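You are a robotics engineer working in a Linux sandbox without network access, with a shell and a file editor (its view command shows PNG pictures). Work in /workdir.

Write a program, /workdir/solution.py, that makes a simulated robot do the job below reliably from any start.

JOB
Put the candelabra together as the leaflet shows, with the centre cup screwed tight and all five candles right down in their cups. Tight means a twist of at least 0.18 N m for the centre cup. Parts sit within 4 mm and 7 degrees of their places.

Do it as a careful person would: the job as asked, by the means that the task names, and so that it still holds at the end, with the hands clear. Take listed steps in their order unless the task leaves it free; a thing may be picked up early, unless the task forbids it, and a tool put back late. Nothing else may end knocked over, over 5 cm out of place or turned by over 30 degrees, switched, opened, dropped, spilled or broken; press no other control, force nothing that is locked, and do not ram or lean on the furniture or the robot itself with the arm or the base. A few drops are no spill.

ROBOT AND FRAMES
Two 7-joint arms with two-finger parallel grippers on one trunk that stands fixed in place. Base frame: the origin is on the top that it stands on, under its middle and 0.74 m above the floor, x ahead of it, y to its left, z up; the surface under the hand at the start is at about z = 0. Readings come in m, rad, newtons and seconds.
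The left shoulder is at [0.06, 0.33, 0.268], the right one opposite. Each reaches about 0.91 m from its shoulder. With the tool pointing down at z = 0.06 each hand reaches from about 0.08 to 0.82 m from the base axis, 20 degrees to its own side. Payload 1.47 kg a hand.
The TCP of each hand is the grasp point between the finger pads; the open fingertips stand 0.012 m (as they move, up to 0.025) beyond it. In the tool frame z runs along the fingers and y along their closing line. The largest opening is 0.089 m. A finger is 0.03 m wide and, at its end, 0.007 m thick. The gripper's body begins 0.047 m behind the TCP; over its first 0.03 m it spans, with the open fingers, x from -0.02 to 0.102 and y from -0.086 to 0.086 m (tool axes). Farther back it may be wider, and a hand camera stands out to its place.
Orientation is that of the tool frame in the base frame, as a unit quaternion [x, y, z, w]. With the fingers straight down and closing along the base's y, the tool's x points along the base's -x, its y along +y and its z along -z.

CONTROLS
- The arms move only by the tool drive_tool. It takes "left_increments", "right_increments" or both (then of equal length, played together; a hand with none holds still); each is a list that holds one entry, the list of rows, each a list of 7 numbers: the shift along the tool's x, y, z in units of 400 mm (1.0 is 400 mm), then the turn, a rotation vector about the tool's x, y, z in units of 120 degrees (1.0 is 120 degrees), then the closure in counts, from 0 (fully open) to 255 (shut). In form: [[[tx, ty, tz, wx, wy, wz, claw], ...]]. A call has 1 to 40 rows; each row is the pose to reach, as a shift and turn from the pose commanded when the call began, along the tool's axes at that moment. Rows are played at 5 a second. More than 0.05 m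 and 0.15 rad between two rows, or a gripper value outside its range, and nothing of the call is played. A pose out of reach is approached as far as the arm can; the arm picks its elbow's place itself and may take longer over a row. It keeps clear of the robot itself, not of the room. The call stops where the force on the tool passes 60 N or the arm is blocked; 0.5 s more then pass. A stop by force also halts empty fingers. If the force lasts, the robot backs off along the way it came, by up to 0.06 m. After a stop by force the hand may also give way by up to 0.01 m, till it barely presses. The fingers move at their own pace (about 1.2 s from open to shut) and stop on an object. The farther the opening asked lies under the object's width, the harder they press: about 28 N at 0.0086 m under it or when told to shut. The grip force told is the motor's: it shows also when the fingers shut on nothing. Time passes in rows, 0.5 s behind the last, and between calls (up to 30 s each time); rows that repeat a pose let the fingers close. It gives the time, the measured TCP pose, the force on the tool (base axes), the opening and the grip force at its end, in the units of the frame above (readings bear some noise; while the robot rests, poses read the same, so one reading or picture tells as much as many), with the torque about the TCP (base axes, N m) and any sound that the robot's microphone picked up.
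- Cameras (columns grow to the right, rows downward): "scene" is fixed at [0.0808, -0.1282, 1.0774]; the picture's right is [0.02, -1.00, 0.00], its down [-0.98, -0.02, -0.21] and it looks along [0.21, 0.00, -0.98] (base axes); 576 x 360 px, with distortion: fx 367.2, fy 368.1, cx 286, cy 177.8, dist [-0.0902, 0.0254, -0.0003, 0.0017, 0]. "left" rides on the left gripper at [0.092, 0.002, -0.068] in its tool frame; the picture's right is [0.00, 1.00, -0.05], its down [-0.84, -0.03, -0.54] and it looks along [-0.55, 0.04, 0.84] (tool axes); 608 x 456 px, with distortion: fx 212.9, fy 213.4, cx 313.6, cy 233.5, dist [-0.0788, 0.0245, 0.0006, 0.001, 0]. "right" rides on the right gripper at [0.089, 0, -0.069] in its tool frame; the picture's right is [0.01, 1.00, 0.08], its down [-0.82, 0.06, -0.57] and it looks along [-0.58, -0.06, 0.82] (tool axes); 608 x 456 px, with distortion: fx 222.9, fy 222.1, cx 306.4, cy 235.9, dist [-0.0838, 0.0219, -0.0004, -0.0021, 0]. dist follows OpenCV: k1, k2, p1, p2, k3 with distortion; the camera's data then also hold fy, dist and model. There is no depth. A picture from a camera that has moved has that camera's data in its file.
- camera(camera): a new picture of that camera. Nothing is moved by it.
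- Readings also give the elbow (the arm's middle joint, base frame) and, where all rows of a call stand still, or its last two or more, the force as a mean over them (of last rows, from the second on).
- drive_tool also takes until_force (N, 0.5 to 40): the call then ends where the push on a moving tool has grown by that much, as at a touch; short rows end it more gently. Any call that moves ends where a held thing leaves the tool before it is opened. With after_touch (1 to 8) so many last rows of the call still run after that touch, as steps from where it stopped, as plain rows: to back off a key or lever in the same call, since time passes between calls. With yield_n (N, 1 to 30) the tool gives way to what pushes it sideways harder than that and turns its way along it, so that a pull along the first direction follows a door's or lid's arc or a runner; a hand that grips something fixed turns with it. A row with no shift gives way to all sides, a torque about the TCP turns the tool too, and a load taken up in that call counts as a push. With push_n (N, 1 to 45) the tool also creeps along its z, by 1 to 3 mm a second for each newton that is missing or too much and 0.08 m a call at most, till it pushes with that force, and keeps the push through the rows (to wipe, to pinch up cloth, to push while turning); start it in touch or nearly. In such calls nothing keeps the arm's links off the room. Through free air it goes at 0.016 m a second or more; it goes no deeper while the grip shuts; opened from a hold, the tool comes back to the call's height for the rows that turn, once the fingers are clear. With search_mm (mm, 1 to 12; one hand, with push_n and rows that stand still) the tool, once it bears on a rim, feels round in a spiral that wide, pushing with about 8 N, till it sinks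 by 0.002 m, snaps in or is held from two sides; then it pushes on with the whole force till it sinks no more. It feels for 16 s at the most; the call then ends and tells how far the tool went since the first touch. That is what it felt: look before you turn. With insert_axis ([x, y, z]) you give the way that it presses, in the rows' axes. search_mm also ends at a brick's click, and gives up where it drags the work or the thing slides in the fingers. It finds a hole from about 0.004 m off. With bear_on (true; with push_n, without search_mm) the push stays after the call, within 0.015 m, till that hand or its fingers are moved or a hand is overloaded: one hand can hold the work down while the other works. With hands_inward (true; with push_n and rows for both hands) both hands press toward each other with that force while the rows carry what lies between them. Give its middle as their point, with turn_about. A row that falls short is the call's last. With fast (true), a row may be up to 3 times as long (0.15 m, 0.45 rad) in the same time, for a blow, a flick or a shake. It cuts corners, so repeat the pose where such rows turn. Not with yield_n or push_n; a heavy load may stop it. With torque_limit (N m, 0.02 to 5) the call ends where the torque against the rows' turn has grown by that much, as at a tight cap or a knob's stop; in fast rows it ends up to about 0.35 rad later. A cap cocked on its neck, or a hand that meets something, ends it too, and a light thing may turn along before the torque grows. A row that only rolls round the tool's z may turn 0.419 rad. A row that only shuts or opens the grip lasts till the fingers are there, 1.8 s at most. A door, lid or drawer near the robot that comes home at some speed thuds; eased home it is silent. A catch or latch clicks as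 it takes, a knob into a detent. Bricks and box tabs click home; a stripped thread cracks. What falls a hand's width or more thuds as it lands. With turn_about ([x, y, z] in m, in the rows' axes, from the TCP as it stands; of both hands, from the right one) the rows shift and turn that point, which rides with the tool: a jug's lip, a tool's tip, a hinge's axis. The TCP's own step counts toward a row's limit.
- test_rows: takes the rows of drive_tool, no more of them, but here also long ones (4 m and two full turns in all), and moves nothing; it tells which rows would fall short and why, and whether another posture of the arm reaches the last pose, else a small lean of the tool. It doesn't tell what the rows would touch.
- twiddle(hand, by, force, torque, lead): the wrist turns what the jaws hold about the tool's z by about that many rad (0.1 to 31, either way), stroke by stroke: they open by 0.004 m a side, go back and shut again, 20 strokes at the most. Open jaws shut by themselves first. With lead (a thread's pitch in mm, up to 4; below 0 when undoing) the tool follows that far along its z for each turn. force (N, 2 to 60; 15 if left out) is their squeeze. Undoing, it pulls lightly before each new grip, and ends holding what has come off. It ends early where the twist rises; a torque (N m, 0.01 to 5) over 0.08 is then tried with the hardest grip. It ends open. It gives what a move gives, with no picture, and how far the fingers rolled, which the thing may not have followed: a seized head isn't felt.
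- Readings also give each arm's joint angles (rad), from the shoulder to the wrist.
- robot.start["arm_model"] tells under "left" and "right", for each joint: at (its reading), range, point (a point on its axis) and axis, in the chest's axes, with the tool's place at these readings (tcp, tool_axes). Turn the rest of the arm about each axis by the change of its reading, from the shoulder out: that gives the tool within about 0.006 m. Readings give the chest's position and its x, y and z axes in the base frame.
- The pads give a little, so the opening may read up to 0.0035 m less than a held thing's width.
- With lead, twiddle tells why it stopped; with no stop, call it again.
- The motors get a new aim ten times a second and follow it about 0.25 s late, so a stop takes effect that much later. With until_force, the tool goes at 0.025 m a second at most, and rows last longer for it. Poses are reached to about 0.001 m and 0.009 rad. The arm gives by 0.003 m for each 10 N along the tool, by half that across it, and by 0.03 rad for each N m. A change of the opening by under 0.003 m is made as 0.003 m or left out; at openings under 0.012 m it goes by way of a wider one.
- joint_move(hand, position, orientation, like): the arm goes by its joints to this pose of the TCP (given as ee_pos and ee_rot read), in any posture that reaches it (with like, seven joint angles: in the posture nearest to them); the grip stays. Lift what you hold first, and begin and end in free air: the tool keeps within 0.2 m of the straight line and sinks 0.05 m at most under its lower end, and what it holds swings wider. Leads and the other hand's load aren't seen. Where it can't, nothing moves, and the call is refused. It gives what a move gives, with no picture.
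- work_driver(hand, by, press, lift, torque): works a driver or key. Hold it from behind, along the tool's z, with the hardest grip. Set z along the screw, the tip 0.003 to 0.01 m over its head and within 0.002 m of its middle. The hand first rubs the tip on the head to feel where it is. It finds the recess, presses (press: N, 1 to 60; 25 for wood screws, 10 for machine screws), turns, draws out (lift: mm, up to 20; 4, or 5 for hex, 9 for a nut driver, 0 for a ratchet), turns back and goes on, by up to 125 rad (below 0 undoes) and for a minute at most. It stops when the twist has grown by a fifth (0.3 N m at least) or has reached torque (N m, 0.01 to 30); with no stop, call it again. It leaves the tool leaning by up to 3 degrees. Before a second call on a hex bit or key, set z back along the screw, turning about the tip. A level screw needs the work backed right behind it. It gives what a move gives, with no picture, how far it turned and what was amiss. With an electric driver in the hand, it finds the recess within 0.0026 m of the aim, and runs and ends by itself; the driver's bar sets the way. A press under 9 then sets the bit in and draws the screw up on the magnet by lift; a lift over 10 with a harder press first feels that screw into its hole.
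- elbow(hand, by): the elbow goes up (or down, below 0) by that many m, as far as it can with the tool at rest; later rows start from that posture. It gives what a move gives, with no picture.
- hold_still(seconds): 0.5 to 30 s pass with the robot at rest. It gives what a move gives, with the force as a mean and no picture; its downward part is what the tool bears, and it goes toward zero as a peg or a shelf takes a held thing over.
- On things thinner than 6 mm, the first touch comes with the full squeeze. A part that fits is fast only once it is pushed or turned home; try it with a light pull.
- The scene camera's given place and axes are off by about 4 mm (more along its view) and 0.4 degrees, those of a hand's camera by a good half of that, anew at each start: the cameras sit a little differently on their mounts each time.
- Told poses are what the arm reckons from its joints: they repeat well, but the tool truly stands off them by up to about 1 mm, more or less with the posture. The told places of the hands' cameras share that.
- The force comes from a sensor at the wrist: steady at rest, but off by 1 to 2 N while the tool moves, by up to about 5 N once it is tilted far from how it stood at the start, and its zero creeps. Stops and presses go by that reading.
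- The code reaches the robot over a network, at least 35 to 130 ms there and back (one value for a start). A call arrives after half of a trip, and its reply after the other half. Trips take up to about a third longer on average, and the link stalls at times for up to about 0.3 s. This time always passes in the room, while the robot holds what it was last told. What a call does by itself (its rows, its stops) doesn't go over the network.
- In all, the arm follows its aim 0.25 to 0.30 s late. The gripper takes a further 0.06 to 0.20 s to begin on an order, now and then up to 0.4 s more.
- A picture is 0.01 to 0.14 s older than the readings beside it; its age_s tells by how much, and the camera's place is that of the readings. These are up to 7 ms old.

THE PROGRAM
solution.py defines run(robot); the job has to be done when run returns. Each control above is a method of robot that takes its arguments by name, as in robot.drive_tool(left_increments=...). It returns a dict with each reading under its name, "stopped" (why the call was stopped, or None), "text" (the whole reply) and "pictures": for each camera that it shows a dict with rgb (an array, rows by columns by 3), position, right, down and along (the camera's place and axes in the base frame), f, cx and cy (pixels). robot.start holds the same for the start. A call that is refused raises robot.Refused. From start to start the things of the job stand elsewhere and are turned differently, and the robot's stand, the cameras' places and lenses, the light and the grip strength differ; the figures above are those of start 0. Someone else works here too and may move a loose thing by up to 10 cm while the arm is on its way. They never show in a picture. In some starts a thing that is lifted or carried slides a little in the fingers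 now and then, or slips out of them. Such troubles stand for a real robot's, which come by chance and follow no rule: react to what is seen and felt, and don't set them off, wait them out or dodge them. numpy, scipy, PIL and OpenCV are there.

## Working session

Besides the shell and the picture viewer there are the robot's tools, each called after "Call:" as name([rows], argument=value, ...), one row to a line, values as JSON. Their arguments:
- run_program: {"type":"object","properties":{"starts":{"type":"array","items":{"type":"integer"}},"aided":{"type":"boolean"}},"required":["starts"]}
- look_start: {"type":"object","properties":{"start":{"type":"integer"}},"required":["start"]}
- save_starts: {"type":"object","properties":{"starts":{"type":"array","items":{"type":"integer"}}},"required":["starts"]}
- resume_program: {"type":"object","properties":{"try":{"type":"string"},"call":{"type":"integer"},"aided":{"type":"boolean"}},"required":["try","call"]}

Start 0 reads:
time: 0.0
left_ee_pos: [0.3884, 0.0508, 0.2955]
left_ee_rot: [-0.001, 1.0, 0.0, 0.0]
left_ft_force: [0.0, 0.0, 0.0]
left_moment: [0.0, 0.0, 0.0]
left_opening: 0.0888
left_finger_force: 0.1
left_joint angles: [0.592, -0.162, 0.103, 2.021, 0.017, 1.283, -2.45]
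left_elbow: [0.0599, 0.323, 0.566]
right_ee_pos: [0.3866, -0.2549, 0.3481]
right_ee_rot: [0.002, 1.0, 0.0, 0.0]
right_ft_force: [0.0, 0.0, 0.0]
right_moment: [0.0, 0.0, 0.0]
right_opening: 0.0888
right_finger_force: 0.0
right_joint angles: [1.107, -0.639, -0.616, 2.136, -0.351, 1.55, -2.541]
right_elbow: [0.0238, -0.469, 0.529]
chest position: [0.0001, -0.0001, 0.2681]
chest axes: [[1.0, -0.0004, 0.0], [0.0004, 1.0, 0.0], [0.0, 0.0, 1.0]]
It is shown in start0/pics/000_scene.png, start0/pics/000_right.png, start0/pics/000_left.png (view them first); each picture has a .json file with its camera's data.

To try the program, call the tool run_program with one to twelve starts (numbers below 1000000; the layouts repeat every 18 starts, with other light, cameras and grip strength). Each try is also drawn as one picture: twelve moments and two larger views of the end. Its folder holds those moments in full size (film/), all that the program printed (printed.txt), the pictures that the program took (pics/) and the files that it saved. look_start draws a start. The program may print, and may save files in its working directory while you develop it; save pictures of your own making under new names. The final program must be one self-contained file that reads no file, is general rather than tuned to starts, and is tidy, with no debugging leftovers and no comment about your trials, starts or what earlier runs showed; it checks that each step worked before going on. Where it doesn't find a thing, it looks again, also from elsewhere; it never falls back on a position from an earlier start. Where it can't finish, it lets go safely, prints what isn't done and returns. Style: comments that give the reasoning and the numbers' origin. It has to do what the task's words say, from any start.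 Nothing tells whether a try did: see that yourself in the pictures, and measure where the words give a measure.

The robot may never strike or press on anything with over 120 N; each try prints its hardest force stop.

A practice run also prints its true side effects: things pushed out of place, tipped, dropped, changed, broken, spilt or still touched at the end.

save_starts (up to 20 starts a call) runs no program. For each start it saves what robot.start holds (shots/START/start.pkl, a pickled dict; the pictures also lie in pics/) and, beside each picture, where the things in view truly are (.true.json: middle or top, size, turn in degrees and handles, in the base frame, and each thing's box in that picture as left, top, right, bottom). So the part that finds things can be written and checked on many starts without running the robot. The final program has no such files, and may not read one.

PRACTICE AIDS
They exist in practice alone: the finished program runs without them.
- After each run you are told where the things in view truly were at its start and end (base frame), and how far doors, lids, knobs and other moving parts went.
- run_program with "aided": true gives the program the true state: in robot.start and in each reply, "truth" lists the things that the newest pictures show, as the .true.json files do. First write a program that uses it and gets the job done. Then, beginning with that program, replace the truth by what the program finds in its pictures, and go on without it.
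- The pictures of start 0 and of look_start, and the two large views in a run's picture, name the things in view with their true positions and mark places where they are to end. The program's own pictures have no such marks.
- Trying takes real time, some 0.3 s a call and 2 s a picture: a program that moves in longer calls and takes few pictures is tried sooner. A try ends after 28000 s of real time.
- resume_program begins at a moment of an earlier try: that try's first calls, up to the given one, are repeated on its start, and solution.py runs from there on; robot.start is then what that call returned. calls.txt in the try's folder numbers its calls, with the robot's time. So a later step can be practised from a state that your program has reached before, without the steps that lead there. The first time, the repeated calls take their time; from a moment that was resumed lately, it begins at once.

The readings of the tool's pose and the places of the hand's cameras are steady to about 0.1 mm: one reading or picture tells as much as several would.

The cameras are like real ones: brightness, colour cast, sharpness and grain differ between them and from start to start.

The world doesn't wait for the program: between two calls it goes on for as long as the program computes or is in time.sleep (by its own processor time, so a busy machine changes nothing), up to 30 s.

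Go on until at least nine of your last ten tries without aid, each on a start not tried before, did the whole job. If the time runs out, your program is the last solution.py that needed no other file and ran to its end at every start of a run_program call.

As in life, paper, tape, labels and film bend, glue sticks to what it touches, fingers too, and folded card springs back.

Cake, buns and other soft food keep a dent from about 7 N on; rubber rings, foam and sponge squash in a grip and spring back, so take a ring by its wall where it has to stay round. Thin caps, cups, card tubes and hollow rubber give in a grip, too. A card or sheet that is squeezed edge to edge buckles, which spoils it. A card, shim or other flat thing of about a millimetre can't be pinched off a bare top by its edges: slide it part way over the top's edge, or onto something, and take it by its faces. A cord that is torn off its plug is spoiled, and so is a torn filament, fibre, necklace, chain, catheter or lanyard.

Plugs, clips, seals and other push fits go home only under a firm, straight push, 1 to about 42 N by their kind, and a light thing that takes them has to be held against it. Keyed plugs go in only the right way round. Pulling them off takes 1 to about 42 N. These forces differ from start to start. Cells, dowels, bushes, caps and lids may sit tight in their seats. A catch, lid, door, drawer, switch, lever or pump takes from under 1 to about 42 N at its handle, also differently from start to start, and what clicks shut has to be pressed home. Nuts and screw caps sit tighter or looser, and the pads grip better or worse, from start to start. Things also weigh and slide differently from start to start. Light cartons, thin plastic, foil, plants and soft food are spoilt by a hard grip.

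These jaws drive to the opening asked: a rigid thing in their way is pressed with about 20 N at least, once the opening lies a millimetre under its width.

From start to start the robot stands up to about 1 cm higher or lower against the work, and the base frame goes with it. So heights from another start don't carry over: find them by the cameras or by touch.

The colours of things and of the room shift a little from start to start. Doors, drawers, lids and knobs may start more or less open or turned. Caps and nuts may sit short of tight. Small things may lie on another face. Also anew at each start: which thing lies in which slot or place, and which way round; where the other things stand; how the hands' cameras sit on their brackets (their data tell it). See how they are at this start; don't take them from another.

```bash
cd /workdir; ls -laR . | head -50; cat start0/pics/*.json; nproc; free -g; python3 -c "import cv2, scipy, numpy; print(cv2.__version__, scipy.__version__, numpy.__version__)"
```

```text
.:
total 16
drwxr-xr-x  4 agent agent 4096 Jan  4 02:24 .
drwxr-xr-x 22 root  root  4096 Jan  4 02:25 ..
drwxr-xr-x  2 agent agent 4096 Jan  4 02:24 pics
drwxr-xr-x  3 agent agent 4096 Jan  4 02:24 start0

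./pics:
total 8
drwxr-xr-x 2 agent agent 4096 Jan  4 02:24 .
drwxr-xr-x 4 agent agent 4096 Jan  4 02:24 ..

./start0:
total 12
drwxr-xr-x 3 agent agent 4096 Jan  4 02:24 .
drwxr-xr-x 4 agent agent 4096 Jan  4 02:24 ..
drwxr-xr-x 2 agent agent 4096 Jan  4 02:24 pics

./start0/pics:
total 1136
drwxr-xr-x 2 agent agent   4096 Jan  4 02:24 .
drwxr-xr-x 3 agent agent   4096 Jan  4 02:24 ..
-rw-r--r-- 1 agent agent    275 Jan  1  1970 000_left.json
-rw-r--r-- 1 agent agent 423829 Jan  1  1970 000_left.png
-rw-r--r-- 1 agent agent    281 Jan  1  1970 000_right.json
-rw-r--r-- 1 agent agent 421662 Jan  1  1970 000_right.png
-rw-r--r-- 1 agent agent    277 Jan  1  1970 000_scene.json
-rw-r--r-- 1 agent agent 294576 Jan  1  1970 000_scene.png
{"position": [0.2965, 0.0534, 0.364], "right": [-0.0035, 0.9987, 0.0509], "down": [0.8385, -0.0248, 0.5442], "along": [0.5448, 0.0446, -0.8374], "f": 212.9, "cx": 313.6, "cy": 233.5, "fy": 213.4, "dist": [-0.0788, 0.0245, 0.0006, 0.001, 0], "model": "radial", "age_s": 0.029}{"position": [0.2978, -0.2546, 0.4152], "right": [-0.0104, 0.9966, -0.0816], "down": [0.8176, 0.0555, 0.5732], "along": [0.5758, -0.0607, -0.8153], "f": 222.9, "cx": 306.4, "cy": 235.9, "fy": 222.1, "dist": [-0.0838, 0.0219, -0.0004, -0.0021, 0], "model": "radial", "age_s": 0.045}{"position": [0.0808, -0.1282, 1.0774], "right": [0.0195, -0.9998, 0.0], "down": [-0.9785, -0.0191, -0.2055], "along": [0.2055, 0.004, -0.9787], "f": 367.2, "cx": 286.0, "cy": 177.8, "fy": 368.1, "dist": [-0.0902, 0.0254, -0.0003, 0.0017, 0], "model": "radial", "age_s": 0.048}2
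               total        used        free      shared  buff/cache   available
Mem:               3           0           3           0           0           3
Swap:              0           0           0
4.12.0 1.16.1 2.3.5
```

View /workdir/start0/pics/000_scene.png

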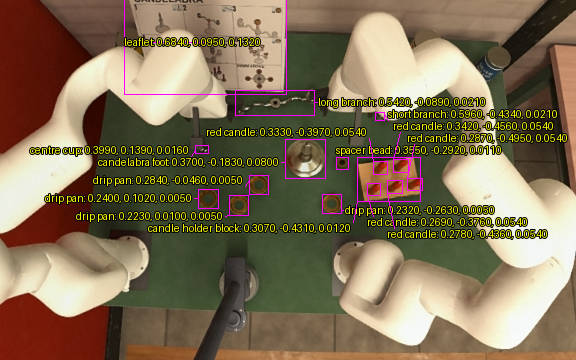

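View /workdir/start0/pics/000_right.png

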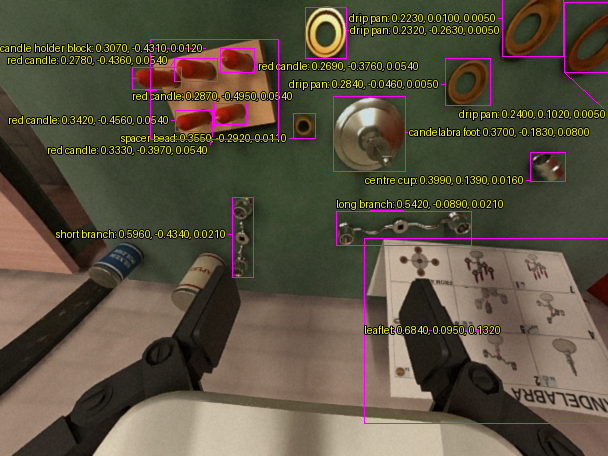

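View /workdir/start0/pics/000_left.png

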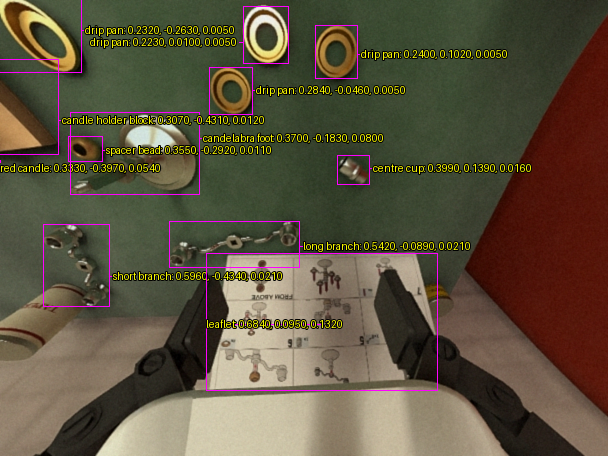

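Call:
save_starts(starts=[0,1,2,3,4,5,6,7,8,9,10,11,12,13,14,15,16,17,18,19])

```text
shots/0: start.pkl, pics/000_scene.true.json, pics/000_right.true.json, pics/000_left.true.json
shots/1: start.pkl, pics/000_scene.true.json, pics/000_right.true.json, pics/000_left.true.json
shots/2: start.pkl, pics/000_scene.true.json, pics/000_right.true.json, pics/000_left.true.json
shots/3: start.pkl, pics/000_scene.true.json, pics/000_right.true.json, pics/000_left.true.json
shots/4: start.pkl, pics/000_scene.true.json, pics/000_right.true.json, pics/000_left.true.json
shots/5: start.pkl, pics/000_scene.true.json, pics/000_right.true.json, pics/000_left.true.json
shots/6: start.pkl, pics/000_scene.true.json, pics/000_right.true.json, pics/000_left.true.json
shots/7: start.pkl, pics/000_scene.true.json, pics/000_right.true.json, pics/000_left.true.json
shots/8: start.pkl, pics/000_scene.true.json, pics/000_right.true.json, pics/000_left.true.json
shots/9: start.pkl, pics/000_scene.true.json, pics/000_right.true.json, pics/000_left.true.json
shots/10: start.pkl, pics/000_scene.true.json, pics/000_right.true.json, pics/000_left.true.json
shots/11: start.pkl, pics/000_scene.true.json, pics/000_right.true.json, pics/000_left.true.json
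shots/12: start.pkl, pics/000_scene.true.json, pics/000_right.true.json, pics/000_left.true.json
shots/13: start.pkl, pics/000_scene.true.json, pics/000_right.true.json, pics/000_left.true.json
shots/14: start.pkl, pics/000_scene.true.json, pics/000_right.true.json, pics/000_left.true.json
shots/15: start.pkl, pics/000_scene.true.json, pics/000_right.true.json, pics/000_left.true.json
shots/16: start.pkl, pics/000_scene.true.json, pics/000_right.true.json, pics/000_left.true.json
shots/17: start.pkl, pics/000_scene.true.json, pics/000_right.true.json, pics/000_left.true.json
shots/18: start.pkl, pics/000_scene.true.json, pics/000_right.true.json, pics/000_left.true.json
shots/19: start.pkl, pics/000_scene.true.json, pics/000_right.true.json, pics/000_left.true.json
```

Call:
look_start(start=1)

```text
time: 0.0
left_ee_pos: [0.367, 0.3322, 0.3223]
left_ee_rot: [-0.001, 1.0, 0.0, 0.0]
left_ft_force: [0.0, 0.0, 0.0]
left_moment: [0.0, 0.0, 0.0]
left_opening: 0.0889
left_finger_force: 0.2
left_joint angles: [1.065, -0.866, -0.691, 2.265, -0.506, 1.607, -2.587]
left_elbow: [-0.0059, 0.5188, 0.4889]
right_ee_pos: [0.3906, -0.0288, 0.3006]
right_ee_rot: [0.0, 1.0, 0.0, 0.001]
right_ft_force: [0.0, 0.0, 0.0]
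right_moment: [0.0, 0.0, 0.0]
right_opening: 0.0889
right_finger_force: 0.1
right_joint angles: [0.719, -0.11, 0.019, 1.953, 0.0, 1.297, -2.403]
right_elbow: [0.0749, -0.316, 0.5651]
chest position: [0.0001, -0.0001, 0.2681]
chest axes: [[1.0, 0.0005, 0.0], [-0.0005, 1.0, 0.0], [0.0, 0.0, 1.0]]
pictures: runs/002_start1/pics/000_scene.png, runs/002_start1/pics/000_right.png, runs/002_start1/pics/000_left.png
```

```bash
cd /workdir; cat shots/0/pics/000_scene.true.json; echo; python3 -c "
import pickle
d=pickle.load(open('shots/0/start.pkl','rb'))
for k,v in d.items():
    if k=='pictures':
        for c,p in v.items(): print(c,{a:(b if a!='rgb' else b.shape) for a,b in p.items()})
    else: print(k,v)
"
```

```text
{"time_s": 0.0, "things": [{"name": "long branch", "centre": [0.542, -0.089, 0.021], "size": [0.268, 0.038, 0.042], "yaw": -79.0, "tilt": 0, "foot_top_z": [0.0, 0.042], "box": [235, 90, 314, 115]}, {"name": "spacer bead", "centre": [0.355, -0.292, 0.011], "size": [0.037, 0.037, 0.022], "yaw": 14.0, "tilt": 0, "foot_top_z": [0.0, 0.022], "box": [336, 157, 348, 169]}, {"name": "short branch", "centre": [0.596, -0.434, 0.021], "size": [0.208, 0.038, 0.042], "yaw": 168.0, "tilt": 0, "foot_top_z": [0.0, 0.042], "box": [375, 112, 384, 120]}, {"name": "drip pan", "centre": [0.24, 0.102, 0.005], "size": [0.056, 0.056, 0.011], "yaw": -178.0, "tilt": 0, "foot_top_z": [0.0, 0.011], "box": [198, 189, 218, 208]}, {"name": "drip pan", "centre": [0.284, -0.046, 0.005], "size": [0.056, 0.056, 0.011], "yaw": 91.0, "tilt": 0, "foot_top_z": [0.0, 0.011], "box": [249, 175, 268, 194]}, {"name": "drip pan", "centre": [0.232, -0.263, 0.005], "size": [0.056, 0.056, 0.011], "yaw": 28.0, "tilt": 0, "foot_top_z": [0.0, 0.011], "box": [322, 194, 341, 213]}, {"name": "drip pan", "centre":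 [0.223, 0.01, 0.005], "size": [0.056, 0.056, 0.011], "yaw": 157.0, "tilt": 0, "foot_top_z": [0.0, 0.011], "box": [229, 195, 248, 215]}, {"name": "red candle", "centre": [0.269, -0.376, 0.054], "size": [0.021, 0.021, 0.1], "yaw": -132.0, "tilt": 0, "foot_top_z": [0.004, 0.104], "box": [367, 183, 380, 195]}, {"name": "red candle", "centre": [0.278, -0.436, 0.054], "size": [0.021, 0.021, 0.1], "yaw": -47.0, "tilt": 0, "foot_top_z": [0.004, 0.104], "box": [387, 180, 402, 193]}, {"name": "red candle", "centre": [0.287, -0.495, 0.054], "size": [0.021, 0.021, 0.1], "yaw": -4.0, "tilt": 0, "foot_top_z": [0.004, 0.104], "box": [407, 178, 422, 190]}, {"name": "red candle", "centre": [0.333, -0.397, 0.054], "size": [0.021, 0.021, 0.1], "yaw": -71.0, "tilt": 0, "foot_top_z": [0.004, 0.104], "box": [373, 161, 387, 174]}, {"name": "red candle", "centre": [0.342, -0.456, 0.054], "size": [0.021, 0.021, 0.1], "yaw": -164.0, "tilt": 0, "foot_top_z": [0.004, 0.104], "box": [393, 159, 408, 172]}, {"name": "centre cup", "centre": [0.399, 0.139, 0.016], "size": [0.034, 0.034, 0.046], "yaw": -124.0, "tilt": 90, "foot_top_z": [-0.001, 0.034], "box": [195, 145, 208, 153]}, {"name": "candelabra foot", "centre": [0.37, -0.183, 0.08], "size": [0.12, 0.12, 0.161], "yaw": -91.0, "tilt": 0, "foot_top_z": [0.0, 0.161], "box": [285, 139, 325, 178]}, {"name": "leaflet", "centre": [0.684, 0.095, 0.132], "size": [0.42, 0.193, 0.265], "yaw": -91.0, "tilt": 0, "foot_top_z": [0.0, 0.265], "box": [124, -11, 286, 94]}, {"name": "candle holder block", "centre": [0.307, -0.431, 0.012], "size": [0.17, 0.11, 0.024], "yaw": -81.0, "tilt": 0, "foot_top_z": [0.0, 0.024], "box": [357, 157, 420, 201]}]}
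stopped None
text time: 0.0
left_ee_pos: [0.3884, 0.0508, 0.2955]
left_ee_rot: [-0.001, 1.0, 0.0, 0.0]
left_ft_force: [0.0, 0.0, 0.0]
left_moment: [0.0, 0.0, 0.0]
left_opening: 0.0888
left_finger_force: 0.1
left_joint angles: [0.592, -0.162, 0.103, 2.021, 0.017, 1.283, -2.45]
left_elbow: [0.0599, 0.323, 0.566]
right_ee_pos: [0.3866, -0.2549, 0.3481]
right_ee_rot: [0.002, 1.0, 0.0, 0.0]
right_ft_force: [0.0, 0.0, 0.0]
right_moment: [0.0, 0.0, 0.0]
right_opening: 0.0888
right_finger_force: 0.0
right_joint angles: [1.107, -0.639, -0.616, 2.136, -0.351, 1.55, -2.541]
right_elbow: [0.0238, -0.469, 0.529]
chest position: [0.0001, -0.0001, 0.2681]
chest axes: [[1.0, -0.0004, 0.0], [0.0004, 1.0, 0.0], [0.0, 0.0, 1.0]]
time 0.0
left_ee_pos [0.3884, 0.0508, 0.2955]
left_ee_rot [-0.001, 1.0, 0.0, 0.0]
left_ft_force [0.0, 0.0, 0.0]
left_moment [0.0, 0.0, 0.0]
left_opening 0.0888
left_finger_force 0.1
left_joint angles [0.592, -0.162, 0.103, 2.021, 0.017, 1.283, -2.45]
left_elbow [0.0599, 0.323, 0.566]
right_ee_pos [0.3866, -0.2549, 0.3481]
right_ee_rot [0.002, 1.0, 0.0, 0.0]
right_ft_force [0.0, 0.0, 0.0]
right_moment [0.0, 0.0, 0.0]
right_opening 0.0888
right_finger_force 0.0
right_joint angles [1.107, -0.639, -0.616, 2.136, -0.351, 1.55, -2.541]
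right_elbow [0.0238, -0.469, 0.529]
chest position [0.0001, -0.0001, 0.2681]
chest axes [[1.0, -0.0004, 0.0], [0.0004, 1.0, 0.0], [0.0, 0.0, 1.0]]
scene {'position': array([ 0.0808, -0.1282,  1.0774]), 'right': array([ 0.0195, -0.9998,  0.    ]), 'down': array([-0.9785, -0.0191, -0.2055]), 'along': array([ 0.2055,  0.004 , -0.9787]), 'f': 367.2, 'cx': 286.0, 'cy': 177.8, 'fy': 368.1, 'dist': array([-0.0902,  0.0254, -0.0003,  0.0017,  0.    ]), 'model': 'radial', 'age_s': 0.048, 'rgb': (360, 576, 3)}
right {'position': array([ 0.2978, -0.2546,  0.4152]), 'right': array([-0.0104,  0.9966, -0.0816]), 'down': array([0.8176, 0.0555, 0.5732]), 'along': array([ 0.5758, -0.0607, -0.8153]), 'f': 222.9, 'cx': 306.4, 'cy': 235.9, 'fy': 222.1, 'dist': array([-0.0838,  0.0219, -0.0004, -0.0021,  0.    ]), 'model': 'radial', 'age_s': 0.045, 'rgb': (456, 608, 3)}
left {'position': array([0.2965, 0.0534, 0.364 ]), 'right': array([-0.0035,  0.9987,  0.0509]), 'down': array([ 0.8385, -0.0248,  0.5442]), 'along': array([ 0.5448,  0.0446, -0.8374]), 'f': 212.9, 'cx': 313.6, 'cy': 233.5, 'fy': 213.4, 'dist': array([-0.0788,  0.0245,  0.0006,  0.001 ,  0.    ]), 'model': 'radial', 'age_s': 0.029, 'rgb': (456, 608, 3)}
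arm_model {'left': {'at': [0.59236, -0.16284, 0.10367, 2.02109, 0.01763, 1.28317, -2.45062], 'range': [[-3.05433, 3.05433], [-2.02458, 2.05949], [-3.05433, 3.05433], [-0.05236, 3.15905], [-3.05433, 3.05433], [-1.65806, 3.10669], [-3.05433, 3.05433]], 'point': [[0.06, 0.33, 0.0], [0.06, 0.33, 0.0], [0.0206, 0.3565, 0.2892], [0.0603, 0.3232, 0.2976], [0.3298, 0.0993, 0.2745], [0.3298, 0.0993, 0.2745], [0.3884, 0.051, 0.1774]], 'axis': [[0.0, 0.0, -1.0], [0.5583, 0.8297, 0.0], [0.1344, -0.0905, -0.9868], [0.6399, 0.7682, 0.0168], [-0.7396, 0.6099, 0.2845], [0.6362, 0.7715, -0.0001], [0.0007, -0.0005, 1.0]], 'slides': [False, False, False, False, False, False, False], 'tcp': [0.3883, 0.051, 0.0276], 'tool_axes': [[-1.0, -0.0015, 0.0007], [-0.0015, 1.0, 0.0005], [-0.0007, 0.0005, -1.0]]}, 'right': {'at': [1.10689, -0.63827, -0.61593, 2.13663, -0.35151, 1.55003, -2.5419], 'range': [[-3.05433, 3.05433], [-2.02458, 2.05949], [-3.05433, 3.05433], [-0.05236, 3.15905], [-3.05433, 3.05433], [-1.65806, 3.10669], [-3.05433, 3.05433]], 'point': [[0.06, -0.33, 0.0], [0.06, -0.33, 0.0], [-0.0181, -0.4861, 0.2353], [0.0244, -0.4689, 0.2609], [0.3237, -0.2975, 0.3268], [0.3237, -0.2975, 0.3268], [0.3866, -0.2547, 0.2299]], 'axis': [[0.0, 0.0, 1.0], [-0.8943, 0.4474, 0.0], [-0.2666, -0.5329, 0.8031], [-0.5225, 0.7801, 0.3442], [0.8266, 0.5624, -0.0199], [-0.5625, 0.8268, -0.0001], [0.0008, 0.0004, -1.0]], 'slides': [False, False, False, False, False, False, False], 'tcp': [0.3868, -0.2547, 0.0801], 'tool_axes': [[-1.0, 0.0022, -0.0008], [0.0022, 1.0, 0.0004], [0.0008, 0.0004, -1.0]]}}
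```

```bash
cd /workdir; mkdir -p view; python3 -c "
import pickle,cv2,numpy as np
ims=[]
for s in range(18):
    d=pickle.load(open(f'shots/{s}/start.pkl','rb'))
    im=np.array(d['pictures']['scene']['rgb'])[:,:,::-1].copy()
    cv2.putText(im,str(s),(5,25),0,0.9,(0,255,255),2)
    ims.append(im)
for k in range(2):
    cv2.imwrite(f'view/scenes{k}.png',np.vstack([np.hstack(ims[9*k+3*i:9*k+3*i+3]) for i in range(3)]))
"
```

```text
(no output)
```

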